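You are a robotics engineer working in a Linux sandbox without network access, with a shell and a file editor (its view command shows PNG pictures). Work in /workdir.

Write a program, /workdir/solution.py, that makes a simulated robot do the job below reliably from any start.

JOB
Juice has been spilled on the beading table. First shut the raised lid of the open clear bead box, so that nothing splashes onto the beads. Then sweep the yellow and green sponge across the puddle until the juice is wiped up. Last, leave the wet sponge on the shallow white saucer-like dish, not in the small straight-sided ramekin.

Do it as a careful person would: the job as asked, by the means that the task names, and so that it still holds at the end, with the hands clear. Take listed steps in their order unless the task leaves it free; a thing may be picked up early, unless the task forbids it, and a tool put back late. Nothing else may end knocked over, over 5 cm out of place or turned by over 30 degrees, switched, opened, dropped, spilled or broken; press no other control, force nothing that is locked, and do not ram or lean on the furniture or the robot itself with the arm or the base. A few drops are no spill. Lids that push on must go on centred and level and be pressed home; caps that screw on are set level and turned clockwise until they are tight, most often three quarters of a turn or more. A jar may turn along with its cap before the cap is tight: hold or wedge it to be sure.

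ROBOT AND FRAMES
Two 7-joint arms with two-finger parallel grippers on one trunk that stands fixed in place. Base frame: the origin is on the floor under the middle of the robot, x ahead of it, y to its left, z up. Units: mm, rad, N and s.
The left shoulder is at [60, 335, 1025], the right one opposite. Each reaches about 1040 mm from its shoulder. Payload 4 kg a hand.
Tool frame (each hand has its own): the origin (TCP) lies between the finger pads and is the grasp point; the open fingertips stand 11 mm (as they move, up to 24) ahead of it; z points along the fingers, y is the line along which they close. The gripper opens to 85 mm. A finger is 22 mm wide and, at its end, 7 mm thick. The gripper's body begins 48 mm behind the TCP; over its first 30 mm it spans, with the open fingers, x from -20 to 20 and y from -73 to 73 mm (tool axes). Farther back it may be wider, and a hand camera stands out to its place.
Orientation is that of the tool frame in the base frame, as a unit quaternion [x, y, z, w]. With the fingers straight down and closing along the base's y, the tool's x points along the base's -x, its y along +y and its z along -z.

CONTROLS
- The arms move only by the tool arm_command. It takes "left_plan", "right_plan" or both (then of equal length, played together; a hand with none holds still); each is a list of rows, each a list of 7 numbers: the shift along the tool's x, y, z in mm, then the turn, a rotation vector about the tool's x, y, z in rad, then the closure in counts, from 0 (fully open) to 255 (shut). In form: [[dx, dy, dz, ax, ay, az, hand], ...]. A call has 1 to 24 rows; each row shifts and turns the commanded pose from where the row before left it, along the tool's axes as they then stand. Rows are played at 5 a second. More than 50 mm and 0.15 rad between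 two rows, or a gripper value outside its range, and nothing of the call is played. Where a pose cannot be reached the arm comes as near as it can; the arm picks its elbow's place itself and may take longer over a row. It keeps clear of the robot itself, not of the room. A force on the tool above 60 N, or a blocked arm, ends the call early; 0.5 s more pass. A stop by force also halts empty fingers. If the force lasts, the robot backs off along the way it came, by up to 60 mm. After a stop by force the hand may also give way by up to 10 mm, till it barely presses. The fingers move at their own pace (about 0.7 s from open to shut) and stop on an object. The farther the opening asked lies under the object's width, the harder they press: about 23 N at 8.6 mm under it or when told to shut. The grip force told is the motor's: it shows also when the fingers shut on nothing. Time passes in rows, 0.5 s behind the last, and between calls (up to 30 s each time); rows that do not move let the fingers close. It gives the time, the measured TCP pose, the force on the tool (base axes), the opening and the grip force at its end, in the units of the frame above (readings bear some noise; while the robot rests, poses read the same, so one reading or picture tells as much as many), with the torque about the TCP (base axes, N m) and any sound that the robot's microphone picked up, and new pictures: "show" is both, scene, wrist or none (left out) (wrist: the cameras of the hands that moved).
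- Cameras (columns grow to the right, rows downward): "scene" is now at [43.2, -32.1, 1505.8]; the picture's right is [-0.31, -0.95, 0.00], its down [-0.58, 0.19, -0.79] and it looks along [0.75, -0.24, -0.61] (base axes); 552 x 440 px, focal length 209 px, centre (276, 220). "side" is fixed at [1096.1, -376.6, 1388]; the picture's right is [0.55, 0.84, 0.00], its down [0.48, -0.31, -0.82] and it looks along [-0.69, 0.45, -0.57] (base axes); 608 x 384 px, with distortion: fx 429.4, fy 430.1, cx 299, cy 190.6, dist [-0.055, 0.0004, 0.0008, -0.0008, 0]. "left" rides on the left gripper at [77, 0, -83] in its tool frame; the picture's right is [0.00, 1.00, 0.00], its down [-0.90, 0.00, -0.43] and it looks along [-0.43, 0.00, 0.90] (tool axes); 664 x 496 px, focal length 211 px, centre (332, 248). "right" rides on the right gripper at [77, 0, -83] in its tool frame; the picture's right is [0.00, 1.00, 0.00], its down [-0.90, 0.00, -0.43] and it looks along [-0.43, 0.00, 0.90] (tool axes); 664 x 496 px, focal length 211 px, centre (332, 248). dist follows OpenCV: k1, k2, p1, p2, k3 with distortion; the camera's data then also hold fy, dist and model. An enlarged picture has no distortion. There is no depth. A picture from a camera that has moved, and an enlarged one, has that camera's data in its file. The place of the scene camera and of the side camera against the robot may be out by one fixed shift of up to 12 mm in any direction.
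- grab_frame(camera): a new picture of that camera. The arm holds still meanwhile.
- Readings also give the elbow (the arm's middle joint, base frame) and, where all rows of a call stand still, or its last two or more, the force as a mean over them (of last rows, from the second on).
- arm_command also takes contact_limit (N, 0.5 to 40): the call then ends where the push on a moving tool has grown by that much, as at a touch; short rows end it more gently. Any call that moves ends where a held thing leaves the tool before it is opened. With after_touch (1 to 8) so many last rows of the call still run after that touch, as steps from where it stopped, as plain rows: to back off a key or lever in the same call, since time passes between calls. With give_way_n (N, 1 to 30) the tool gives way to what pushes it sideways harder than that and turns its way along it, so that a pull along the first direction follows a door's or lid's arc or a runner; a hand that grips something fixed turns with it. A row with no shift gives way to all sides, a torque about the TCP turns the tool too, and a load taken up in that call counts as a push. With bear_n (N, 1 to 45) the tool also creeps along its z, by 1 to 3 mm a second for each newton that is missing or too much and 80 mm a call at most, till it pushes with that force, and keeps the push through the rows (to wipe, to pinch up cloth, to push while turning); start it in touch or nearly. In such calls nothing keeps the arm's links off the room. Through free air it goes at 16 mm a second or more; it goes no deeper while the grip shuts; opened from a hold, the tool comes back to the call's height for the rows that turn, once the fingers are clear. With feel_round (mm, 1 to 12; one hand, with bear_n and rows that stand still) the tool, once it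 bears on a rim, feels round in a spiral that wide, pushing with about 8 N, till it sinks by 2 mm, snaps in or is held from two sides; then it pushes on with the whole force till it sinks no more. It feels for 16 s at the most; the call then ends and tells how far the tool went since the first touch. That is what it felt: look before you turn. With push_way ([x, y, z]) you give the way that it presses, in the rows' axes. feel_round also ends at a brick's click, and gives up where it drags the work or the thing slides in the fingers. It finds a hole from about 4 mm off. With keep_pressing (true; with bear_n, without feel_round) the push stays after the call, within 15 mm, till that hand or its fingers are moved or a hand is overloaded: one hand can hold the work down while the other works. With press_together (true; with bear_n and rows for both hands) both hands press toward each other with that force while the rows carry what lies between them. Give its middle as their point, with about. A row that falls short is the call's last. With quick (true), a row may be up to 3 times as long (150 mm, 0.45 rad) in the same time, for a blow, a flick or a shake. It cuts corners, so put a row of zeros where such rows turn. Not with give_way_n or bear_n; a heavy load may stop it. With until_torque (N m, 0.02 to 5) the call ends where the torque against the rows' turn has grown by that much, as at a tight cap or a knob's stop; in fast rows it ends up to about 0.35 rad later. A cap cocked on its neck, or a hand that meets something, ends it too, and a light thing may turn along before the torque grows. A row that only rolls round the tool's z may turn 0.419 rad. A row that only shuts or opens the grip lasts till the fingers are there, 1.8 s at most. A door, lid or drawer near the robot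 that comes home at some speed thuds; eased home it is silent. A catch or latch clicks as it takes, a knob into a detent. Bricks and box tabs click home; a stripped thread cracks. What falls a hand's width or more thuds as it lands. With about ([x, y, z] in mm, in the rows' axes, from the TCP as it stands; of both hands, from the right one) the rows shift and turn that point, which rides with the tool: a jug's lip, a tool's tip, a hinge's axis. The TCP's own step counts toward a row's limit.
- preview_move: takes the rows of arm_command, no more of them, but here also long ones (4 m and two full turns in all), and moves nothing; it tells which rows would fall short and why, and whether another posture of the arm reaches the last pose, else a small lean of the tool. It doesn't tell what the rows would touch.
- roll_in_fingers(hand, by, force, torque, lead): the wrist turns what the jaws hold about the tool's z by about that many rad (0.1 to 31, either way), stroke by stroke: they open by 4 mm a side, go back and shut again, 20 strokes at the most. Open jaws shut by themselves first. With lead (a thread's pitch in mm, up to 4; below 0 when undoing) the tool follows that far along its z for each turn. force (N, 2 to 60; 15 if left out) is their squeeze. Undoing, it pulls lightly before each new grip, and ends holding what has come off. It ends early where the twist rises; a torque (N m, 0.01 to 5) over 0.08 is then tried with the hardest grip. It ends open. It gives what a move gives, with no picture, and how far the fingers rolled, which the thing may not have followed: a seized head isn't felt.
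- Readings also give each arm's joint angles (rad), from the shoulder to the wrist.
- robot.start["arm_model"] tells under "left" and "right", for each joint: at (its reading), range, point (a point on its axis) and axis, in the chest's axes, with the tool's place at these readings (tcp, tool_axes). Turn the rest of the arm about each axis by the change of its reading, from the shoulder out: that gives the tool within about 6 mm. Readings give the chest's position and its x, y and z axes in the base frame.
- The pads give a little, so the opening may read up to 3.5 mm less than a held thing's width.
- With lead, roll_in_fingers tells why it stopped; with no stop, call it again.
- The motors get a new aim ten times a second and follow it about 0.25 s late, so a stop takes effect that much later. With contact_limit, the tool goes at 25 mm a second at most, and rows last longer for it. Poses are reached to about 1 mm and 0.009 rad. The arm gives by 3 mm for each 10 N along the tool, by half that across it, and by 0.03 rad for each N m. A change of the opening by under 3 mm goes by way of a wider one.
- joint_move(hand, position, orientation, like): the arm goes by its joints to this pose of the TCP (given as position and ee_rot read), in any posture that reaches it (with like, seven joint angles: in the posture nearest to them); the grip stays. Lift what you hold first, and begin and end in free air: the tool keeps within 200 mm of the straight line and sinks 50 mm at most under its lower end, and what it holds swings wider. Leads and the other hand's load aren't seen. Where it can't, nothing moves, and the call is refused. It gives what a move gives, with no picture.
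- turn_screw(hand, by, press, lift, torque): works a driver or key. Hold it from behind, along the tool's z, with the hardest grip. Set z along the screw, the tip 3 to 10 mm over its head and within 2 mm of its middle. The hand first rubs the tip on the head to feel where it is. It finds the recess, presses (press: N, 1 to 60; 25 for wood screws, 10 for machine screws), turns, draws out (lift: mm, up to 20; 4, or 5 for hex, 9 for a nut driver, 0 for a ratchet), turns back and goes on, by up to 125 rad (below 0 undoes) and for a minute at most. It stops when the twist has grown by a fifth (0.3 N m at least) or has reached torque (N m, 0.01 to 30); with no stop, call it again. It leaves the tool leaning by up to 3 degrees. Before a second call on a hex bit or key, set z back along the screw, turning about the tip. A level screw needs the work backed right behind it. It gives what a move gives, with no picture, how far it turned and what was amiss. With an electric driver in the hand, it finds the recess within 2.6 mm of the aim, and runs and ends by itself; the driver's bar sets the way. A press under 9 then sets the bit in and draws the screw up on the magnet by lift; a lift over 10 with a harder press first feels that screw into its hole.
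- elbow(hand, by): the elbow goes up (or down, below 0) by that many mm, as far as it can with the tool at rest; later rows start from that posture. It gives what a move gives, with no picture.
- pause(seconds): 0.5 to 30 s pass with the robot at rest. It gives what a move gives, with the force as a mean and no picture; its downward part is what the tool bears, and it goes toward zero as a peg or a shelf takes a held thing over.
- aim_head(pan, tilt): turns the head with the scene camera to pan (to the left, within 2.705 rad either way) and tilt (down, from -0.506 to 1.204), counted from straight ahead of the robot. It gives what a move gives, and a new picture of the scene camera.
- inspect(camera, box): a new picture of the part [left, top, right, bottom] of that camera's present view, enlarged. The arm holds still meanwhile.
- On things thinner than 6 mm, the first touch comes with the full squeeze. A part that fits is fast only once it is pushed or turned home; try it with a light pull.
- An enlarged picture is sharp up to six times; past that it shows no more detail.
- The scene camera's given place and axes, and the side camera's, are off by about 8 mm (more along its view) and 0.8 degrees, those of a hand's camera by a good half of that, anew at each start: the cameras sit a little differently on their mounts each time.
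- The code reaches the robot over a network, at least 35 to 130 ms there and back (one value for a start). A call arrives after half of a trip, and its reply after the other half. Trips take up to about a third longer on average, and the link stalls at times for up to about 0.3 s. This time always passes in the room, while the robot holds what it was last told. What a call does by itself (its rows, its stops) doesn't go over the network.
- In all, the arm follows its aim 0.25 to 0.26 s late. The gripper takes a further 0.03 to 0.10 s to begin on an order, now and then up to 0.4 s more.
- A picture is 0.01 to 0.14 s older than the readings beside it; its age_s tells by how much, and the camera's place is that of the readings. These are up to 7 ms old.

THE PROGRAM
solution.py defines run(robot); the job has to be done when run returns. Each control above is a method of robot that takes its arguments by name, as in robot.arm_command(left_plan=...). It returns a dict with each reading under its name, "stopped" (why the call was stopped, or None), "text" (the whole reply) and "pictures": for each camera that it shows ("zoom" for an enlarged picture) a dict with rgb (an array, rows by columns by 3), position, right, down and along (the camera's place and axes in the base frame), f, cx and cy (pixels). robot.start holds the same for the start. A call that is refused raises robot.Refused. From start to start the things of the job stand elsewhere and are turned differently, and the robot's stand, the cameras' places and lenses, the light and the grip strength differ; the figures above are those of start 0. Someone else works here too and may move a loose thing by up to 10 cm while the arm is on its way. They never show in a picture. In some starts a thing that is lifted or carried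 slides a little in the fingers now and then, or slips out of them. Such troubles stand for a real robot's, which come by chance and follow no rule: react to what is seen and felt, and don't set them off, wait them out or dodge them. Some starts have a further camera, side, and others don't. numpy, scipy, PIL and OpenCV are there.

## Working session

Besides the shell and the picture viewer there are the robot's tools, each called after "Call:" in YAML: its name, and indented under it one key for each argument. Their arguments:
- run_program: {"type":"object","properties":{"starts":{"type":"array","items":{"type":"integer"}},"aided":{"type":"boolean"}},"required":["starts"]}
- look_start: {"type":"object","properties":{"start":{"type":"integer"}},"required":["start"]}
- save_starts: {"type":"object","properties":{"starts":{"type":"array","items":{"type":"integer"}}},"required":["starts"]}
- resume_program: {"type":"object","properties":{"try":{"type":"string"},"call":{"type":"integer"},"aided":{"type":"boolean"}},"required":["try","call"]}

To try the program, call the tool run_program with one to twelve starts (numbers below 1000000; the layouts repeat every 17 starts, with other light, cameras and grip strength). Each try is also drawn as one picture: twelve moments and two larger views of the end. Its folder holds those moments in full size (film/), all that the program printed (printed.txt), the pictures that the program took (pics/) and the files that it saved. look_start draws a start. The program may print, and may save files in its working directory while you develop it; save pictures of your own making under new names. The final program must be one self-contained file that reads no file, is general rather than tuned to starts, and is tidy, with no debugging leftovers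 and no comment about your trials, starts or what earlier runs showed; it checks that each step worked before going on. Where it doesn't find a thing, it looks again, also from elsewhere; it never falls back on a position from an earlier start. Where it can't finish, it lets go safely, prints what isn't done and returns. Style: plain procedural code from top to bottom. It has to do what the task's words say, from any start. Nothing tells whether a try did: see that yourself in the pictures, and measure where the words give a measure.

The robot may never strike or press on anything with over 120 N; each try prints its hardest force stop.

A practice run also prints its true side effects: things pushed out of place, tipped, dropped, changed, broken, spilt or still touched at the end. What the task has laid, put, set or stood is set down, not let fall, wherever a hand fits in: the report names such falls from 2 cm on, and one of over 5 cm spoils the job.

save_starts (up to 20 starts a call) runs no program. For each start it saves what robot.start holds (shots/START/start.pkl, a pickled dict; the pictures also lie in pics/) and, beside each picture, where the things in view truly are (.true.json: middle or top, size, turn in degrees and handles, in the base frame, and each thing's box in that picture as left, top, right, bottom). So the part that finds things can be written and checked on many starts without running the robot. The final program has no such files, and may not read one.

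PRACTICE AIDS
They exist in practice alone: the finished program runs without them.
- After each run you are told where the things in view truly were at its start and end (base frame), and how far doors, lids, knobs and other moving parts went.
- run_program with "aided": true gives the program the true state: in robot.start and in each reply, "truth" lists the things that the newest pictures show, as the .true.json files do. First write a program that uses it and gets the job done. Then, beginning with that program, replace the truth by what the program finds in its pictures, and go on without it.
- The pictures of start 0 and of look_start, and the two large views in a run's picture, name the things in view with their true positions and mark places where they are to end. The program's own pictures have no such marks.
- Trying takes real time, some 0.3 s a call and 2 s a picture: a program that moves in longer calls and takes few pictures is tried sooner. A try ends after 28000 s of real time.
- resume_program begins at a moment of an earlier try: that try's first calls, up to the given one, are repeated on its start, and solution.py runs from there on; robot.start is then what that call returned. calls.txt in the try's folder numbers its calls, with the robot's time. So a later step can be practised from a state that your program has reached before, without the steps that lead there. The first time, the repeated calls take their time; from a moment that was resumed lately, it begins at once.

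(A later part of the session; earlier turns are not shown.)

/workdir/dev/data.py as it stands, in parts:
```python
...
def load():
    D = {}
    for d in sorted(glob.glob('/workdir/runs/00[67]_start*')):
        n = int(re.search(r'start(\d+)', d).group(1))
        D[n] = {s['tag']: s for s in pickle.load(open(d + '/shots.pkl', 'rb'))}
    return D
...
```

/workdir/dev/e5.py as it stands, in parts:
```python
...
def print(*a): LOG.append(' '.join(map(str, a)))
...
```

```bash
cd /workdir && ls -la . src dev runs | head -120 && cat src/p0_head.py && cat src/p1_vision.py
```

```text
.:
total 40
drwxr-xr-x  8 agent agent 4096 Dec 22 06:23 .
drwxr-xr-x 22 root  root  4096 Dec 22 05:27 ..
drwxr-xr-x  2 agent agent 4096 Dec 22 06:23 dev
drwxr-xr-x  2 agent agent 4096 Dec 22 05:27 pics
drwxr-xr-x 24 agent agent 4096 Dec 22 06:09 runs
drwxr-xr-x 19 agent agent 4096 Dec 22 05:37 shots
-rw-r--r--  1 agent agent 6855 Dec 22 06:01 solution.py
drwxr-xr-x  2 agent agent 4096 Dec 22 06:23 src
drwxr-xr-x  3 agent agent 4096 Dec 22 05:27 start0

dev:
total 84
drwxr-xr-x 2 agent agent 4096 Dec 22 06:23 .
drwxr-xr-x 8 agent agent 4096 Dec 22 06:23 ..
-rw-r--r-- 1 agent agent 2596 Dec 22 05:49 base.py
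-rw-r--r-- 1 agent agent  354 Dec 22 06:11 data.py
-rw-r--r-- 1 agent agent 1051 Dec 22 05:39 e1.py
-rw-r--r-- 1 agent agent 2761 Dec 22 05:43 e2.py
-rw-r--r-- 1 agent agent 2299 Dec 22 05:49 e3.py
-rw-r--r-- 1 agent agent 4284 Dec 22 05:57 e4.py
-rw-r--r-- 1 agent agent 4259 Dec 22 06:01 e5.py
-rw-r--r-- 1 agent agent  711 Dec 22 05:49 mont.py
-rw-r--r-- 1 agent agent  551 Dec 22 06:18 prep.py
-rw-r--r-- 1 agent agent 1115 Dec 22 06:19 t1.py
-rw-r--r-- 1 agent agent 1127 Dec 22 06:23 t2.py
-rw-r--r-- 1 agent agent  948 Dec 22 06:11 vis0.py
-rw-r--r-- 1 agent agent 4540 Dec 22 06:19 vis1.py
-rw-r--r-- 1 agent agent 1444 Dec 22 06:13 vis2.py
-rw-r--r-- 1 agent agent 2131 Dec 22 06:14 vis3.py
-rw-r--r-- 1 agent agent 1603 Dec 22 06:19 vis4.py

runs:
total 96
drwxr-xr-x 24 agent agent 4096 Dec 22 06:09 .
drwxr-xr-x  8 agent agent 4096 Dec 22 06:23 ..
drwxr-xr-x  4 agent agent 4096 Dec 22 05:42 002_start4
drwxr-xr-x  4 agent agent 4096 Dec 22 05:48 003_start9
drwxr-xr-x  4 agent agent 4096 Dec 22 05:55 004_start9
drwxr-xr-x  4 agent agent 4096 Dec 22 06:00 005_start10
drwxr-xr-x  4 agent agent 4096 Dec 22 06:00 005_start6
drwxr-xr-x  4 agent agent 4096 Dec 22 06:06 006_start17
drwxr-xr-x  4 agent agent 4096 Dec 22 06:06 006_start18
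drwxr-xr-x  4 agent agent 4096 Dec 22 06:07 006_start19
drwxr-xr-x  4 agent agent 4096 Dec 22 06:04 006_start20
drwxr-xr-x  4 agent agent 4096 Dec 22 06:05 006_start21
drwxr-xr-x  4 agent agent 4096 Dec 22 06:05 006_start22
drwxr-xr-x  4 agent agent 4096 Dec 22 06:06 006_start23
drwxr-xr-x  4 agent agent 4096 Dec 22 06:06 006_start24
drwxr-xr-x  4 agent agent 4096 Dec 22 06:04 006_start25
drwxr-xr-x  4 agent agent 4096 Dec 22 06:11 007_start26
drwxr-xr-x  4 agent agent 4096 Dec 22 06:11 007_start27
drwxr-xr-x  4 agent agent 4096 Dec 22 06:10 007_start28
drwxr-xr-x  4 agent agent 4096 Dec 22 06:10 007_start29
drwxr-xr-x  4 agent agent 4096 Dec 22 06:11 007_start30
drwxr-xr-x  4 agent agent 4096 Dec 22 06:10 007_start31
drwxr-xr-x  4 agent agent 4096 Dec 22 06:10 007_start32
drwxr-xr-x  4 agent agent 4096 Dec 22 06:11 007_start33

src:
total 24
drwxr-xr-x 2 agent agent 4096 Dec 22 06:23 .
drwxr-xr-x 8 agent agent 4096 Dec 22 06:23 ..
-rw-r--r-- 1 agent agent 1089 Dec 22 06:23 p0_head.py
-rw-r--r-- 1 agent agent 8873 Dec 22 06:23 p1_vision.py
"""Shut the open bead box, wipe up the juice with the sponge and leave the sponge on the dish.

The left hand shuts the lid and the right hand works the sponge. Lengths are in mm, angles in degrees.
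A box is [x, y, table height, yaw of its hinge]; the box lies to the left of that heading.
"""
from types import SimpleNamespace

import cv2
import numpy as np
from scipy.optimize import minimize
from scipy.spatial.transform import Rotation

UP = np.array([0.0, 0.0, 1.0])
SHOULDER = {"left": np.array([60.0, 335.0, 1025.0]), "right": np.array([60.0, -335.0, 1025.0])}
PARK = {"left": np.array([400.0, 340.0, 1140.0]), "right": np.array([400.0, -340.0, 1140.0])}
AREA_CORNER, AREA_SIZE = np.array([350.0, -600.0]), (800.0, 1200.0)     # what the arms can reach
ABOVE_FINGERS = [141, 0, 523, 285]                                      # of a hand camera's picture

# Sizes of the things.
CELL, DIVIDER_TOP = 42.3, 35.0
LID_LENGTH, LID_WIDTH, HINGE_HEIGHT, LID_TOP = 258.0, 173.0, 37.0, 39.5
SPONGE_LENGTH, SPONGE_WIDTH, SPONGE_HEIGHT = 92.0, 62.0, 31.0
DISH_RADIUS, DISH_HEIGHT = 55.0, 23.0


# ---------------------------------------------------------------- geometry of pictures

def heading(yaw):
    return np.array([np.cos(np.radians(yaw)), np.sin(np.radians(yaw)), 0.0])


def blur(image, sigma):
    return cv2.GaussianBlur(np.float32(image), (0, 0), sigma)


def disc(diameter):
    return cv2.getStructuringElement(cv2.MORPH_ELLIPSE, (diameter, diameter))


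def slope(image):
    """The change per pixel to the right and downward."""
    return np.dstack([cv2.Sobel(image, -1, 1, 0), cv2.Sobel(image, -1, 0, 1)]) / 8


def axes_of(pic):
    return np.array([pic["right"], pic["down"], pic["along"]])


def project(pic, points):
    """The pixels of these points; those behind the camera land far outside."""
    seen = (np.asarray(points, float) - pic["position"]) @ axes_of(pic).T
    pixels = seen[..., :2] / np.maximum(seen[..., 2:], 1e-3) * pic["f"] + [pic["cx"], pic["cy"]]
    return np.float32(np.clip(pixels - 0.5, -1e4, 1e4))


def inside(pic, pixels):
    return ((pixels >= 2) & (pixels <= np.array(pic["rgb"].shape[1::-1]) - 3)).all(-1)


def on_plane(pic, pixels, z):
    """The points at height z that these pixels show."""
    rays = np.column_stack([(pixels + 0.5 - [pic["cx"], pic["cy"]]) / pic["f"], np.ones(len(pixels))]) @ axes_of(pic)
    return pic["position"] + rays * (z - pic["position"][2]) / np.minimum(rays[:, 2:], -1e-3)


def top_view(pic, image, z, mm, corner=AREA_CORNER, size=AREA_SIZE):
    """The image as it lies at height z (rows along x, columns along y), and the mask of what the picture covers."""
    x, y = np.meshgrid(corner[0] + np.arange(0, size[0], mm), corner[1] + np.arange(0, size[1], mm), indexing="ij")
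    pixels = project(pic, np.dstack([x, y, np.full(x.shape, z)]))
    return cv2.remap(np.float32(image), pixels, None, cv2.INTER_LINEAR, borderMode=cv2.BORDER_REPLICATE), inside(pic, pixels)


def polish(score, start, steps):
    """The nearby parameters with the best score."""
    count = len(start)
    options = dict(initial_simplex=np.vstack([np.zeros(count), np.eye(count)]), xatol=0.1, fatol=1e-3)
    fit = minimize(lambda d: -score(start + d * steps), np.zeros(count), method="Nelder-Mead", options=options)
    return start + fit.x * steps


def camera_shift(mount):
    """How far a hand camera sits from its told place (camera axes), by the outline of the open finger pads.

    mount is a picture of that camera whose place and axes are given in the tool frame.
    """
    edges = slope(blur(np.log(mount["rgb"].max(2) + 15.0), 1.0))
    pad = np.array([[11, 49.5, -2], [11, 49.5, 10], [11, 42.5, 10], [-11, 42.5, 10], [-11, 42.5, -15]])
    points, normals = [], []
    for side in (1, -1):
        corners = pad * [1, side, 1]
        for a, b in zip(corners, corners[1:]):
            way = np.diff(project(mount, [a, b]), axis=0)[0]
            for t in np.linspace(0.2, 0.8, 6):
                points.append(a + t * (b - a))
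                normals.append(side * np.array([-way[1], way[0]]) / np.linalg.norm(way))
    best = np.zeros(3)
    for step, count in ((1.0, 14), (0.25, 8)):
        shifts = best + (np.indices([2 * count + 1] * 3).reshape(3, -1).T - count) * step * np.array([1, 1, 1.6])
        pixels = project(mount, np.array(points) - (shifts @ axes_of(mount))[:, None])
        scores = np.tanh(np.sum(cv2.remap(edges, pixels, None, cv2.INTER_LINEAR) * normals, -1) / 0.2).mean(1)
        best = shifts[scores.argmax()]
    return best if scores.max() > 0.35 else None


def table_height(first, second):
    """The height at which the grain in two pictures lines up, or None."""
    grains = [blur(np.log(pic["rgb"][..., 1:].mean(2) + 10), 1) for pic in (first, second)]

    def match(z):
        product, both = 1, True
        for pic, grain in zip((first, second), grains):
            view, seen = top_view(pic, grain, z, 2.5)
            detail = blur(view, 1) - blur(view, 4)
            product, both = product * detail / np.sqrt(blur(detail ** 2, 5) + 1e-5), both & seen
        return product[both].mean() if both.sum() > 5000 else 0

    z = max(np.arange(600.0, 900.0, 5.0), key=match)
    z = max(z + np.arange(-5.0, 6.0), key=match)
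    return z if match(z) > 0.2 else None


# ---------------------------------------------------------------- the clear box: thin grey lines

def greyness(pic):
    rgb = blur(pic["rgb"], 0.6)
    return (rgb.min(2) - rgb.max(2)) / (rgb.min(2) + rgb.max(2) + 20)


def curvature(image, sigma):
    smooth = blur(image, sigma)
    return -sigma ** 2 / 4 * np.dstack([cv2.Sobel(smooth, -1, *order) for order in ((2, 0), (1, 1), (0, 2))])


def ridge(bend, nx, ny):
    """Near 1 on a line whose normal in the image is (nx, ny), near 0 on plain ground."""
    return np.tanh((bend[..., 0] * nx * nx + 2 * bend[..., 1] * nx * ny + bend[..., 2] * ny * ny) / 0.02)


def with_ridges(pic):
    grey = greyness(pic)
    return dict(pic, thin=curvature(grey, 1.2), thick=curvature(grey, 2.6))


def line_scores(pics, lines, kind):
    """How plainly each of these lines in space shows in the pictures."""
    t = np.linspace(0.04, 0.96, 30)[:, None]
    total, count = 0, 0
    for pic in pics:
        pixels = project(pic, lines[:, :1] * (1 - t) + lines[:, 1:] * t)
        way = pixels[:, 16:17] - pixels[:, 13:14]
        way /= np.linalg.norm(way, axis=-1, keepdims=True) + 1e-6
        seen = inside(pic, pixels)
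        strength = ridge(cv2.remap(pic[kind], pixels, None, cv2.INTER_LINEAR), -way[..., 1], way[..., 0])
        total, count = total + (strength * seen).sum(1), count + seen.sum(1)
    return total / np.maximum(count, 0.6 * len(t) * len(pics))


def divider_lines(box):
    """The tops of the five dividers across the box and the three along it."""
    u, v = CELL * heading(box[3]), CELL * heading(box[3] + 90)
    middle = box[:3] + DIVIDER_TOP * UP
    return middle + np.array([[i * u - 2 * v, i * u + 2 * v] for i in range(-2, 3)]
                             + [[i * v - 3 * u, i * v + 3 * u] for i in range(-1, 2)])


def lid_point(box, angle, along, out):
    """The point of the lid that lies so far along the hinge from its middle, and so far out from it."""
    across = heading(box[3] + 90)
    hinge = box[:3] + HINGE_HEIGHT * UP - LID_WIDTH / 2 * across
    return hinge + along * heading(box[3]) + out * (np.cos(np.radians(angle)) * across + np.sin(np.radians(angle)) * UP)


def lid_corners(box, angle):
    return np.array([lid_point(box, angle, end * LID_LENGTH / 2, out)
                     for end, out in ((-1, 0), (-1, LID_WIDTH), (1, LID_WIDTH), (1, 0))])


def grid_score(pics, box):
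    return line_scores(pics, divider_lines(box), "thin").mean()


def lid_score(pics, box, angle, kind="thick"):
    """How plainly the lid's three free edges show at this angle; all of them have to."""
    corners = lid_corners(box, angle)
    scores = line_scores(pics, np.stack([corners[:-1], corners[1:]], 1), kind)
    return (scores.mean() + scores.min()) / 2


def fit_grid(pics, box):
    return polish(lambda b: grid_score(pics, b), box, np.array([2, 2, 2, 1]))


def grid_candidates(pics, table):
    """The places and turns at which a box's dividers match best."""
    mm = 2.0
    bends = []
    for pic in pics:
        view, seen = top_view(pic, greyness(pic), table + DIVIDER_TOP, mm)
        bends.append(curvature(view, 1.2) * seen[..., None])
    best = np.zeros(bends[0].shape[:2])
    best_yaw = np.zeros_like(best)
    for yaw in np.arange(-90.0, 90.0, 2.0):
        lines = divider_lines(np.array([0, 0, 0, yaw]))[..., 1::-1] / mm + 80
        score = 0
        for group, normal in ((lines[:5], heading(yaw)), (lines[5:], heading(yaw + 90))):
            stencil = cv2.polylines(np.zeros((161, 161), np.uint8), np.int32(group * 16), False, 255, 1, cv2.LINE_AA, 4)
            strength = np.float32(np.mean([ridge(bend, normal[1], normal[0]) for bend in bends], 0))
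            score = score + cv2.filter2D(strength, -1, np.float32(stencil / stencil.sum() / 2))
        best_yaw[score > best] = yaw
        best = np.maximum(best, score)
    peaks = map(tuple, np.argwhere((best == cv2.dilate(best, disc(21))) & (best > 0.2)))
    return [np.array([*(AREA_CORNER + mm * np.array(peak)), table, best_yaw[peak]])
            for peak in sorted(peaks, key=lambda peak: -best[peak])[:10]]


def find_open_box(pics, table):
    """The box whose lid stands up and the lid's angle, or None."""
    best, best_score = None, 0
    for grid in grid_candidates(pics, table):
        grid = fit_grid(pics, grid)
        for box in (grid, grid + [0, 0, 0, 180]):
            angle = max(np.arange(50.0, 119.0), key=lambda a: lid_score(pics, box, a))
            lid, dividers = lid_score(pics, box, angle), grid_score(pics, box)
            if lid > 0.22 and dividers > 0.35 and lid + dividers > best_score:
                best, best_score = (box, angle), lid + dividers
    return best
```

```bash
cd /workdir && cat dev/base.py dev/e5.py dev/data.py dev/prep.py dev/vis2.py dev/t2.py dev/mont.py; ls -la /tmp/D.pkl
```

```text
import numpy as np, pickle, cv2
from scipy.spatial.transform import Rotation as Rot

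def frame(yaw=0.0, tilt=0.0):
    down = Rot.from_quat([0, 1, 0, 0])
    return Rot.from_euler('z', yaw, degrees=True) * Rot.from_euler('y', -tilt, degrees=True) * down

class Bot:
    def __init__(s, robot):
        s.r = robot; s.last = robot.start; s.grip = {'left': 0, 'right': 0}; s.n = 0; s.shots = []
    def pose(s, h):
        return np.array(s.last[h + '_position'], float), Rot.from_quat(s.last[h + '_ee_rot'])
    def rows(s, h, way, step=40, turn=0.13):
        p, R = s.pose(h); rows = []
        for q, Q in way:
            q = np.array(q, float)
            rv = (R.inv() * Q).as_rotvec()
            n = max(1, int(np.ceil(max(np.linalg.norm(q - p) / step, np.linalg.norm(rv) / turn))))
            d = (q - p) / n
            for i in range(n):
                rows.append([*map(float, R.inv().apply(d)), *map(float, rv / n), s.grip[h]])
                R = R * Rot.from_rotvec(rv / n)
            p = q
        return rows
    def go(s, h, way, step=40, turn=0.13, **kw):
        rows = s.rows(h, way, step, turn)
        for i in range(0, len(rows), 24):
            s.last = s.r.arm_command(**{h + '_plan': rows[i:i + 24]}, **kw)
            if s.last['stopped']: break
        p, R = s.pose(h)
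        print(h, 't', s.last['time_s'], 'at', p, 'err', np.round(p - way[-1][0], 1), round((R.inv() * way[-1][1]).magnitude(), 3), 'F', s.last[h + '_force'], 'w', s.last[h + '_gripper_width'], s.last[h + '_gripper_force'], 'STOP' if s.last['stopped'] else '', s.extra())
        return s.last
    def extra(s):
        return [l for l in s.last['text'].split('\n') if not l.startswith(('left', 'right', 'chest', 'head', 'time_s')) and 'as much as was asked' not in l]
    def close(s, h, c):
        s.grip[h] = c
        s.last = s.r.arm_command(**{h + '_plan': [[0, 0, 0, 0, 0, 0, c]]})
        print('grip', c, s.last[h + '_gripper_width'], s.last[h + '_gripper_force'], s.last[h + '_force'], s.extra())
    def snap(s, cam, box=None):
        r = s.r.inspect(camera=cam, box=box) if box else s.r.grab_frame(camera=cam)
        pic = r['pictures']['zoom' if box else cam]
        s.shots.append(dict(pic=pic, cam=cam, truth=r.get('truth'), read={k: v for k, v in s.last.items() if k not in ('pictures',)}))
        s.truth = r.get('truth')
        return pic
    def thing(s, name):
        t = s.truth
        t = t['things'] if isinstance(t, dict) else t
        for x in t:
            if x['name'] == name: return x
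    def save(s):
        pickle.dump(s.shots, open('shots.pkl', 'wb'))
def away(yaw=0.0, tilt=0.0, roll=0.0):
    return Rot.from_euler('z', yaw, degrees=True) * Rot.from_euler('x', -roll, degrees=True) * Rot.from_euler('y', -tilt, degrees=True) * Rot.from_quat([1, 0, 0, 0])

import builtins
LOG = []
def print(*a): LOG.append(' '.join(map(str, a)))
def run(robot):
    b = Bot(robot)
    b.truth = robot.start['truth']
    lid = b.thing('far bead box lid'); P = np.array(lid['pivot'])
    sp = b.thing('sponge'); dish = np.array(b.thing('repair dish')['centre'])
    mount = {}
    for h in ('left', 'right'):
        p, R = b.pose(h); c = robot.start['pictures'][h]
        mount[h] = (R.inv().apply(c['position'] - p), R.inv().apply([c['right'], c['down'], c['along']]))
    print(mount)
    def cam_at(h, c, R): return (np.array(c) - R.apply(mount[h][0]), R)
    def tag(t): b.shots[-1]['tag'] = t
    def zoom(h, pts, t):
        p, R = b.pose(h)
        v = (np.array(pts) - p - R.apply(mount[h][0])) @ R.apply(mount[h][1]).T
        uv = v[:, :2] / v[:, 2:] * 211.1 + [332, 248]
        lo = np.clip(uv.min(0), 0, [640, 470]); hi = np.clip(uv.max(0), lo + 20, [664, 496])
        b.snap(h, [int(lo[0]), int(lo[1]), int(hi[0]), int(hi[1])]); tag(t)
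    def cube(c, hx, hy, z0, z1): return [[c[0] + i * hx, c[1] + j * hy, z] for i in (-1, 1) for j in (-1, 1) for z in (z0, z1)]
    for h, s in (('left', 1), ('right', -1)):
        b.go(h, [([420, s * 280, 1140], frame())])
    for h, s in (('left', -1), ('right', 1)):
        b.last = robot.arm_command(**{h + '_plan': [[0, 0, 0, 0, 0, s * np.pi / 8, 0]] * 8})
    O = [141, 0, 523, 285]
    boxpts = cube([P[0], P[1] + 70], 160, 140, 740, 780) + cube([P[0], P[1] - 20], 150, 30, 960, 960)
    b.go('right', [cam_at('right', [600, -200, 1250], away(0, 10))]); b.snap('right', O); tag('R1')
    b.go('left', [cam_at('left', [660, 260, 1240], away(0, 20))]); b.snap('left', O); tag('L1')
    b.go('left', [cam_at('left', [660, 60, 1240], away(0, 20))]); b.snap('left', O); tag('L2')
    T = 50
    def at(a, back=0, gap=55):
        roll = np.clip((90 - a) * 0.5, -10, 40)
        R = away(0, T, roll); ar = np.radians(a)
        w = np.clip((70 - a) / 40, 0, 1)
        tip = np.array([P[0] - 131 + 28 - back, P[1] + 140 * np.cos(ar), P[2] + 140 * np.sin(ar)])
        return tip - R.apply([0, -w * (gap / 2 + 3), 19]), R
    p0, R0 = at(100)
    b.go('left', [(p0 - R0.apply([0, 0, 110]), R0)]); b.snap('left', O); tag('pre')
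    b.go('left', [(p0, R0)], step=15); 
    b.grip['left'] = 95
    for angs in ([*range(95, 14, -5), 11, 8],):
        b.go('left', [at(a) for a in angs], step=15); b.snap('left'); tag('arc'); print(angs[-1], b.thing('far bead box lid'), b.last['left_joint angles'], b.last['left_elbow'])
    b.go('left', [at(8, 60)], step=5); 
    p, R = b.pose('left')
    b.go('left', [(p + [0, 0, 60], R)])
    b.grip['left'] = 255
    R = away(0, 30); tip = np.array([P[0] - 60, P[1] + 150, 779])
    b.go('left', [(tip + [0, 0, 70] - R.apply([0, 0, 24]), R), (tip + [0, 0, 25] - R.apply([0, 0, 24]), R)])
    b.go('left', [(tip - [0, 0, 15] - R.apply([0, 0, 24]), R)], step=4, contact_limit=6)
    p, R = b.pose('left'); b.go('left', [(p + [0, 0, 60], R)])
    b.grip['left'] = 0
    b.go('left', [cam_at('left', [P[0] - 150, P[1] + 130, 1180], away(0, 20))]); b.snap('left', O); tag('L4'); print(b.thing('far bead box lid'))
    b.go('left', [([380, 380, 1150], away())])
    c = np.array(sp['corners'])[:, :2]
    e = max([c[1] - c[0], c[2] - c[1]], key=np.linalg.norm)
    S = np.array(sp['centre'])
    if e @ (S[:2] - [60, -335]) < 0: e = -e
    yaw = np.degrees(np.arctan2(e[1], e[0])); print('yaw', yaw)
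    b.go('right', [cam_at('right', [620, -100, 1250], away(0, 10))]); b.snap('right', O); tag('R2')
    Q = np.array([P[0] - 90, P[1] - 158])
    b.go('right', [cam_at('right', [Q[0] - 30, Q[1], 1070], away(0, 20))]); zoom('right', cube(Q, 120, 140, 740, 740), 'puddle')
    R = away(yaw, 20)
    b.go('right', [([S[0], S[1], 950], R), ([S[0], S[1], 830], R)]); b.snap('right'); tag('hover'); print(b.last['right_joint angles'])
    b.go('right', [([S[0], S[1], 900], R), ([dish[0], dish[1], 900], away(0, 20)), ([dish[0], dish[1], 830], away(0, 20))]); b.snap('right'); tag('dish')
    b.save()
    open('log.txt', 'w').write('\n'.join(LOG))
import pickle, glob, re, numpy as np
def load():
    D = {}
    for d in sorted(glob.glob('/workdir/runs/00[67]_start*')):
        n = int(re.search(r'start(\d+)', d).group(1))
        D[n] = {s['tag']: s for s in pickle.load(open(d + '/shots.pkl', 'rb'))}
    return D
def truth(s, name):
    for t in s['truth']:
        if t['name'] == name: return t
from data import *; from vis4 import *
import glob
def loadc():
    D=load()
    for n in D:
        d=glob.glob(f'/workdir/runs/00[67]_start{n}')[0]
        e={}
        for h,k in (('left','L1'),('right','R1')):
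            s=D[n][k]; m=dict(mount_of(s['read'],h,s['pic']),f=211.1,cx=332,cy=248)
            e[h]=camera_shift(m,[cv2.imread(f'{d}/pics/000_{h}.png')[...,::-1]])[0]
        for s in D[n].values(): s['pic']=corrected(s['pic'],np.r_[e[s['cam']],0,0,0])
    return D
if __name__=='__main__': pickle.dump(loadc(),open('/tmp/D.pkl','wb'))
from vis1 import *
from scipy.spatial.transform import Rotation
from scipy.optimize import least_squares

def axes_of(pic):
    return np.array([pic["right"], pic["down"], pic["along"]])

def corrected(pic, error):
    axes = axes_of(pic)
    right, down, along = Rotation.from_rotvec(np.radians(error[3:])).as_matrix() @ axes
    return dict(pic, position=pic["position"] + error[:3] @ axes, right=right, down=down, along=along)

def rays(pic, uv):
    way = np.column_stack([(uv + 0.5 - [pic["cx"], pic["cy"]]) / pic["f"], np.ones(len(uv))]) @ axes_of(pic)
    return way / np.linalg.norm(way, axis=1, keepdims=True)

def on_plane(pic, uv, z):
    way = rays(pic, uv)
    return pic["position"] + way * ((z - pic["position"][2]) / way[:, 2:])

def green_mask(rgb):
    r, g, b = np.moveaxis(blur(rgb.astype(np.float32), 1.0), -1, 0)
    return (g > 1.12 * r + 3) & (g > 1.08 * b + 3)

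def find_sponge(pic, table):
    mask = cv2.morphologyEx(green_mask(pic["rgb"]).astype(np.uint8), cv2.MORPH_OPEN, np.ones((3, 3)))
    best = None
    for outline in cv2.findContours(mask, cv2.RETR_EXTERNAL, cv2.CHAIN_APPROX_NONE)[0]:
        points = on_plane(pic, outline[:, 0], table + 30)[:, :2].astype(np.float32)
        centre, (a, b), yaw = cv2.minAreaRect(points)
        if a < b: a, b, yaw = b, a, yaw + 90
        if 60 < a < 120 and 40 < b < 85:
            best = (np.array(centre), yaw, a, b, cv2.contourArea(points) / a / b)
    return best
from data import *
import time
exec(open('../src/p0_head.py').read()+open('../src/p1_vision.py').read())
D=pickle.load(open('/tmp/D.pkl','rb')); np.set_printoptions(precision=2,suppress=True,linewidth=200)
for n in D:
    P=truth(D[n]['L2'],'far bead box lid')['pivot']; T=np.array([P[0],P[1]+87,740,0])
    pics=[with_ridges(D[n][k]['pic']) for k in ('L1','L2')]
    z=table_height(*pics); res=[]
    for g in grid_candidates(pics,z):
        g=fit_grid(pics,g)
        for b in (g,g+[0,0,0,180]):
            a=max(np.arange(50.,119),key=lambda a:lid_score(pics,b,a)); res.append(np.array([lid_score(pics,b,a),grid_score(pics,b),a,*(b-T)]))
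    res.sort(key=lambda r:-r[0]-r[1]); b=res[0][3:]+T
    pre=[with_ridges(D[n]['pre']['pic'])]; bp=fit_grid(pre,b)
    shut=[with_ridges(D[n]['L4']['pic'])]; bs=fit_grid(shut,b)
    print(n,z,res[0],res[1][:2],'fl',round(max(r[0] for r in res if np.hypot(r[3],r[4])>60 or r[6]>90),2),'pre',np.array([grid_score(pre,b),grid_score(pre,bp)]),'shut',np.array([grid_score(shut,bs),lid_score(shut,bs,0,'thin'),lid_score(pics,b,0,'thin'),max(lid_score(shut,bs,a) for a in range(50,119))]))
import sys, cv2, numpy as np, glob, os
def mont(files, cols, w, out):
    ims = []
    h = int(w * 0.75)
    for f in files:
        im = cv2.imread(f); s = min(w / im.shape[1], h / im.shape[0])
        im = cv2.resize(im, None, fx=s, fy=s, interpolation=cv2.INTER_AREA)
        o = np.zeros((h, w, 3), np.uint8); o[:im.shape[0], :im.shape[1]] = im[:h, :w]
        cv2.putText(o, os.path.basename(f)[:-4], (4, 16), 0, 0.5, (0, 0, 255), 1); ims.append(o)
    while len(ims) % cols: ims.append(np.zeros_like(ims[0]))
    cv2.imwrite(out, np.vstack([np.hstack(ims[i:i + cols]) for i in range(0, len(ims), cols)]))
if __name__ == '__main__':
    mont(sys.argv[3:], int(sys.argv[1]), int(sys.argv[2]), '/tmp/a.png')
-rw-r--r-- 1 agent agent 169050446 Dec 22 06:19 /tmp/D.pkl
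```

```bash
cd /workdir && cat dev/vis4.py dev/vis3.py; ls runs/006_start17 runs/006_start17/pics runs/004_start9/pics runs/003_start9/pics; cat runs/006_start17/log.txt | cut -c1-260
```

```text
from vis2 import *
def mount_of(reading, hand, pic):
    p, R = np.array(reading[hand + '_position']), Rotation.from_quat(reading[hand + '_ee_rot'])
    return dict(pic, position=R.inv().apply(pic['position'] - p), **{k: R.inv().apply(pic[k]) for k in ('right', 'down', 'along')})

def camera_shift(mount, images):
    """How far the hand camera truly sits from its told place (camera axes), by the outline of the open finger pads."""
    light = blur(np.log(np.mean([rgb.max(2) for rgb in images], 0) + 15).astype(np.float32), 1.0)
    slope = np.dstack([cv2.Sobel(light, -1, 1, 0), cv2.Sobel(light, -1, 0, 1)]) / 8
    pad = np.array([[11, 49.5, -2], [11, 49.5, 10], [11, 42.5, 10], [-11, 42.5, 10], [-11, 42.5, -15]])
    t = np.linspace(0.2, 0.8, 6)[:, None]
    points, normals = [], []
    for side in (1, -1):
        corners = pad * [1, side, 1]
        for a, b in zip(corners, corners[1:]):
            way = np.diff(project(mount, [a, b]), axis=0)[0]
            points += list(a + t * (b - a))
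            normals += [side * np.array([-way[1], way[0]]) / np.linalg.norm(way)] * len(t)
    best = np.zeros(3)
    for span, step in ((np.array([14, 14, 20]), 1.0), (np.array([2, 2, 3]), 0.25)):
        shifts = best + np.stack(np.meshgrid(*[np.arange(-s, s + step / 2, step * k) for s, k in zip(span, (1, 1, 2))]), -1).reshape(-1, 3)
        uv = project(mount, np.array(points) - (shifts @ axes_of(mount))[:, None])
        scores = np.tanh(np.sum(cv2.remap(slope, uv, None, cv2.INTER_LINEAR) * normals, -1) / 0.2).mean(1)
        best = shifts[scores.argmax()]
    return best, scores.max()
from vis2 import *
from itertools import combinations

def features(pic):
    gray = cv2.cvtColor(pic["rgb"], cv2.COLOR_RGB2GRAY)
    points, descriptors = cv2.SIFT_create(1500, contrastThreshold=0.012, enable_precise_upscale=True).detectAndCompute(gray, None)
    return np.array([p.pt for p in points]), descriptors

def meet(first, second, a, b):
    """Where the rays of matched pixels come closest, and by how many pixels they miss each other."""
    r, s = rays(first, a), rays(second, b)
    base = second["position"] - first["position"]
    normal = np.cross(r, s)
    size = np.linalg.norm(normal, axis=1) + 1e-9
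    d1 = np.sum(np.cross(base, s) * normal, 1) / size ** 2
    d2 = np.sum(np.cross(base, r) * normal, 1) / size ** 2
    miss = normal @ base / size / np.hypot(d1 / first["f"], d2 / second["f"])
    return first["position"] + r * d1[:, None], miss

def calibrate(pics, verbose=False):
    found = [features(pic) for pic in pics]
    pairs = []
    for i, j in combinations(range(len(pics)), 2):
        matches = [m for m, other in cv2.BFMatcher().knnMatch(found[i][1], found[j][1], 2) if m.distance < 0.75 * other.distance]
        if not matches: continue
        a, b = found[i][0][[m.queryIdx for m in matches]], found[j][0][[m.trainIdx for m in matches]]
        points, miss = meet(pics[i], pics[j], a, b)
        keep = (abs(miss) < 15) & (points[:, 2] > 550) & (points[:, 2] < 1000)
        pairs.append((i, j, a[keep], b[keep]))
    def residual(error):
        fixed = [corrected(pic, error) for pic in pics]
        return np.concatenate([meet(fixed[i], fixed[j], a, b)[1] for i, j, a, b in pairs] + [error / [4, 4, 6, 0.5, 0.5, 0.5] * 0.3])
    error = np.zeros(6)
    for scale in (2.0, 0.4):
        error = least_squares(residual, error, loss="cauchy", f_scale=scale, x_scale=[4, 4, 6, .5, .5, .5]).x
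    fixed = [corrected(pic, error) for pic in pics]
    P = [meet(fixed[i], fixed[j], a, b) for i, j, a, b in pairs]
    if verbose: print([(int((abs(m) < 1).sum())) for p, m in P], np.median(abs(residual(error))).round(2), end=' ')
    return error, np.vstack([p[abs(m) < 1] for p, m in P])
runs/003_start9/pics:
000_left.json
000_left.png
000_right.json
000_right.png
000_scene.json
000_scene.png
000_side.json
000_side.png
005_left.json
005_left.png
008_left.json
008_left.png
009_side.json
009_side.png
011_left.json
011_left.png
015_right.json
015_right.png
019_right.json
019_right.png
020_side.json
020_side.png
022_right.json
022_right.png
024_right.json
024_right.png
027_right.json
027_right.png
028_side.json
028_side.png
030_right.json
030_right.png
031_side.json
031_side.png
033_right.json
033_right.png
034_zoom.json
034_zoom.png
038_right.json
038_right.png
041_right.json
041_right.png
042_zoom.json
042_zoom.png

runs/004_start9/pics:
000_left.json
000_left.png
000_right.json
000_right.png
000_scene.json
000_scene.png
000_side.json
000_side.png
006_left.json
006_left.png
009_left.json
009_left.png
011_left.json
011_left.png
013_left.json
013_left.png
015_left.json
015_left.png
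027_right.json
027_right.png
029_right.json
029_right.png
031_right.json
031_right.png
034_right.json
034_right.png
036_right.json
036_right.png
037_zoom.json
037_zoom.png
040_right.json
040_right.png
041_zoom.json
041_zoom.png
043_right.json
043_right.png
044_zoom.json
044_zoom.png
047_right.json
047_right.png
048_zoom.json
048_zoom.png
050_right.json
050_right.png
051_zoom.json
051_zoom.png

runs/006_start17:
calls.txt
film
film.png
log.txt
pics
printed.txt
shots.pkl
solution.py

runs/006_start17/pics:
000_left.json
000_left.png
000_right.json
000_right.png
000_scene.json
000_scene.png
000_side.json
000_side.png
008_zoom.json
008_zoom.png
010_zoom.json
010_zoom.png
012_zoom.json
012_zoom.png
015_zoom.json
015_zoom.png
019_left.json
019_left.png
028_zoom.json
028_zoom.png
031_zoom.json
031_zoom.png
034_zoom.json
034_zoom.png
036_right.json
036_right.png
039_right.json
039_right.png
{'left': (array([ 77. ,   0.7, -82.7]), array([[-1.000e-03,  1.000e+00,  2.000e-04],
       [-9.023e-01, -8.000e-04, -4.309e-01],
       [-4.309e-01, -6.000e-04,  9.023e-01]])), 'right': (array([ 77.33324517,  -0.3       , -83.45483325]), array([[-1.49919700e-03,  1.00000000e+00,  4.02999197e-04],
       [-9.02562796e-01, -1.30000000e-03, -4.30495737e-01],
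       [-4.30495737e-01, -1.10000000e-03,  9.02562796e-01]]))}
left t 2.3 at [ 418.6  278.9 1138.2] err [-1.4 -1.1 -1.8] 0.0 F [-0.5, 0.3, 0.4] w 85.0 0.1  []
right t 3.3 at [ 419.8 -278.4 1139.1] err [-0.2  1.6 -0.9] 0.006 F [0.3, -0.6, -0.4] w 85.0 0.0  []
right t 13.3 at [ 540.  -199.4 1153.6] err [ 1.7  0.9 -0.8] 0.004 F [0.2, -0.2, -0.7] w 85.0 0.1  []
left t 15.3 at [ 618.3  262.9 1134.7] err [ 2.4  2.2 -1.3] 0.005 F [0.4, 0.0, -0.3] w 85.0 0.1  []
left t 17.3 at [ 614.7   60.7 1137. ] err [-1.2 -0.   1. ] 0.005 F [0.8, -0.2, 0.5] w 85.0 0.1  []
left t 19.3 at [ 568.9  -10.1 1000.1] err [-0.3 -0.6  2.6] 0.009 F [0.3, 0.6, 0.0] w 85.0 0.2  []
left t 21.8 at [654.5  -3.  924.5] err [ 1.1  0.4 -2.5] 0.006 F [-0.1, -0.2, 0.7] w 85.0 0.1  []
left t 26.5 at [650.9 144.3 825.6] err [-2.5 -0.8  0.2] 0.007 F [0.0, 0.6, -0.6] w 53.9 0.2  []
8 {'name': 'far bead box lid', 'centre': [772.0, 106.0, 804.0], 'handles': [[702.0, 192.0, 828.0]], 'moves': 'turns', 'axis': [1.0, 0.0, 0.0], 'pivot': [771.0, 22.0, 777.0], 'now': 17.1, 'shut_open': [0.0, 115.0]} [-0.192, 0.976, -0.489, 2.14, 0.157, -0.867, -
left t 29.6 at [594.1 145.3 825.3] err [ 0.7  0.2 -0.1] 0.008 F [-0.2, 0.9, 0.3] w 53.2 0.1  ['heard: click']
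left t 30.7 at [595.1 142.7 885.6] err [ 1.  -2.6  0.3] 0.003 F [0.6, 0.2, 0.4] w 53.2 0.1  []
left t 33.0 at [700.8 174.  826.1] err [1.8 2.  1.3] 0.006 F [0.7, 0.2, 0.7] w 0.1 25.7  []
left t 35.2 at [698.1 173.3 806. ] err [-0.9  1.3 21.2] 0.003 F [-0.6, -0.5, -0.4] w 0.1 22.4 STOP []
left t 36.3 at [697.2 173.4 865.5] err [-0.9  0.1 -0.5] 0.0 F [-1.2, 0.1, -0.4] w 0.1 25.7  []
left t 38.5 at [ 577.9  154.8 1074.1] err [ 1.   2.1 -1.9] 0.008 F [-0.7, 0.6, 0.6] w 85.2 0.0  []
{'name': 'far bead box lid', 'centre': [771.0, 110.0, 778.0], 'handles': [[701.0, 199.0, 776.0]], 'moves': 'turns', 'axis': [1.0, 0.0, 0.0], 'pivot': [771.0, 22.0, 777.0], 'now': -0.0, 'shut_open': [0.0, 115.0]}
left t 41.6 at [ 381.1  380.  1152.4] err [1.1 0.  2.4] 0.009 F [0.3, -0.3, 0.2] w 85.2 0.1  []
yaw -7.765166018425333
right t 42.9 at [ 558.9  -97.9 1154.3] err [ 0.6  2.4 -0.1] 0.007 F [0.8, 0.2, -0.3] w 85.0 0.1  []
right t 45.4 at [ 609.5 -139.3  962.7] err [ 2.6 -3.  -2.4] 0.003 F [0.5, -0.4, 0.5] w 85.0 0.0  []
right t 47.8 at [666.1 -29.8 833.8] err [0.1 1.2 3.8] 0.008 F [0.5, 0.0, 0.3] w 85.0 0.1  []
[0.644, 0.883, 0.169, 1.255, 0.133, 0.74, -0.782]
right t 50.5 at [ 532.  -227.8  828.5] err [-5.   3.2 -1.5] 0.006 F [0.2, -0.3, 0.1] w 85.0 0.1  []
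```

View /workdir/start0/pics/000_scene.png

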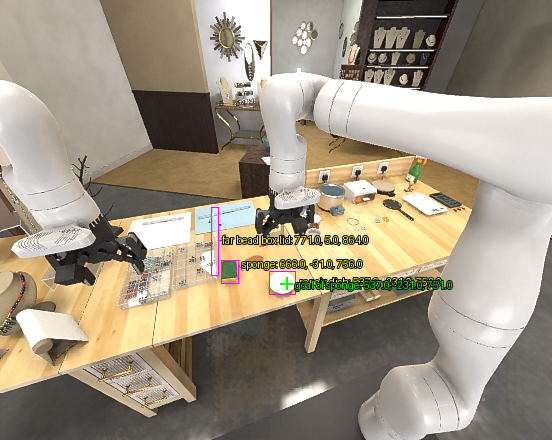

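```bash
cd /workdir/dev && cat > dump.py <<'E'
from data import *
import cv2, sys, os
D=pickle.load(open('/tmp/D.pkl','rb'))
os.makedirs('/tmp/im',exist_ok=True)
for n in D:
    for k,s in D[n].items():
        cv2.imwrite(f'/tmp/im/{k}_{n}.png',s['pic']['rgb'][...,::-1])
print({k:(s['pic']['rgb'].shape,round(s['pic']['f'])) for k,s in D[17].items()})
for t in D[17]['R2']['truth']: print(t)
E
python3 dump.py; cd ..; python3 dev/mont.py 3 620 /tmp/im/R2_{17,18,19,20,21,22,23,24,25}.png
```

```text
{'R1': ((496, 664, 3), 367), 'L1': ((496, 664, 3), 367), 'L2': ((496, 664, 3), 367), 'pre': ((496, 664, 3), 367), 'arc': ((496, 664, 3), 211), 'L4': ((496, 664, 3), 367), 'R2': ((496, 664, 3), 367), 'puddle': ((496, 664, 3), 658), 'hover': ((496, 664, 3), 211), 'dish': ((496, 664, 3), 211)}
{'name': 'far bead box lid', 'centre': [771.0, 110.0, 778.0], 'handles': [[701.0, 199.0, 776.0]], 'moves': 'turns', 'axis': [1.0, 0.0, 0.0], 'pivot': [771.0, 22.0, 777.0], 'now': -0.0, 'shut_open': [0.0, 115.0]}
{'name': 'sponge', 'centre': [666.0, -31.0, 756.0], 'corners': [[714.0, -7.0, 743.0], [626.0, 5.0, 757.0], [618.0, -55.0, 743.0], [706.0, -67.0, 743.0]], 'top_z': 772.0}
{'name': 'repair dish', 'centre': [537.0, -231.0, 752.0], 'size': [110.0, 110.0, 24.0], 'yaw': 115.0, 'tilt': 0, 'foot_top_z': [740.0, 764.0]}
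{'name': 'short bracelet bar', 'centre': [552.0, 552.0, 803.0], 'size': [180.0, 59.0, 126.0], 'yaw': -142.0, 'tilt': 0, 'foot_top_z': [740.0, 867.0]}
{'name': 'bracelet price sign', 'centre': [562.0, 548.0, 804.0], 'size': [163.0, 93.0, 127.0], 'yaw': -142.0, 'tilt': 0, 'foot_top_z': [740.0, 867.0]}
{'name': 'purple bracelet', 'centre': [820.0, -295.0, 852.0], 'size': [9.0, 76.0, 74.0], 'yaw': -90.0, 'tilt': 0, 'foot_top_z': [815.0, 889.0]}
```

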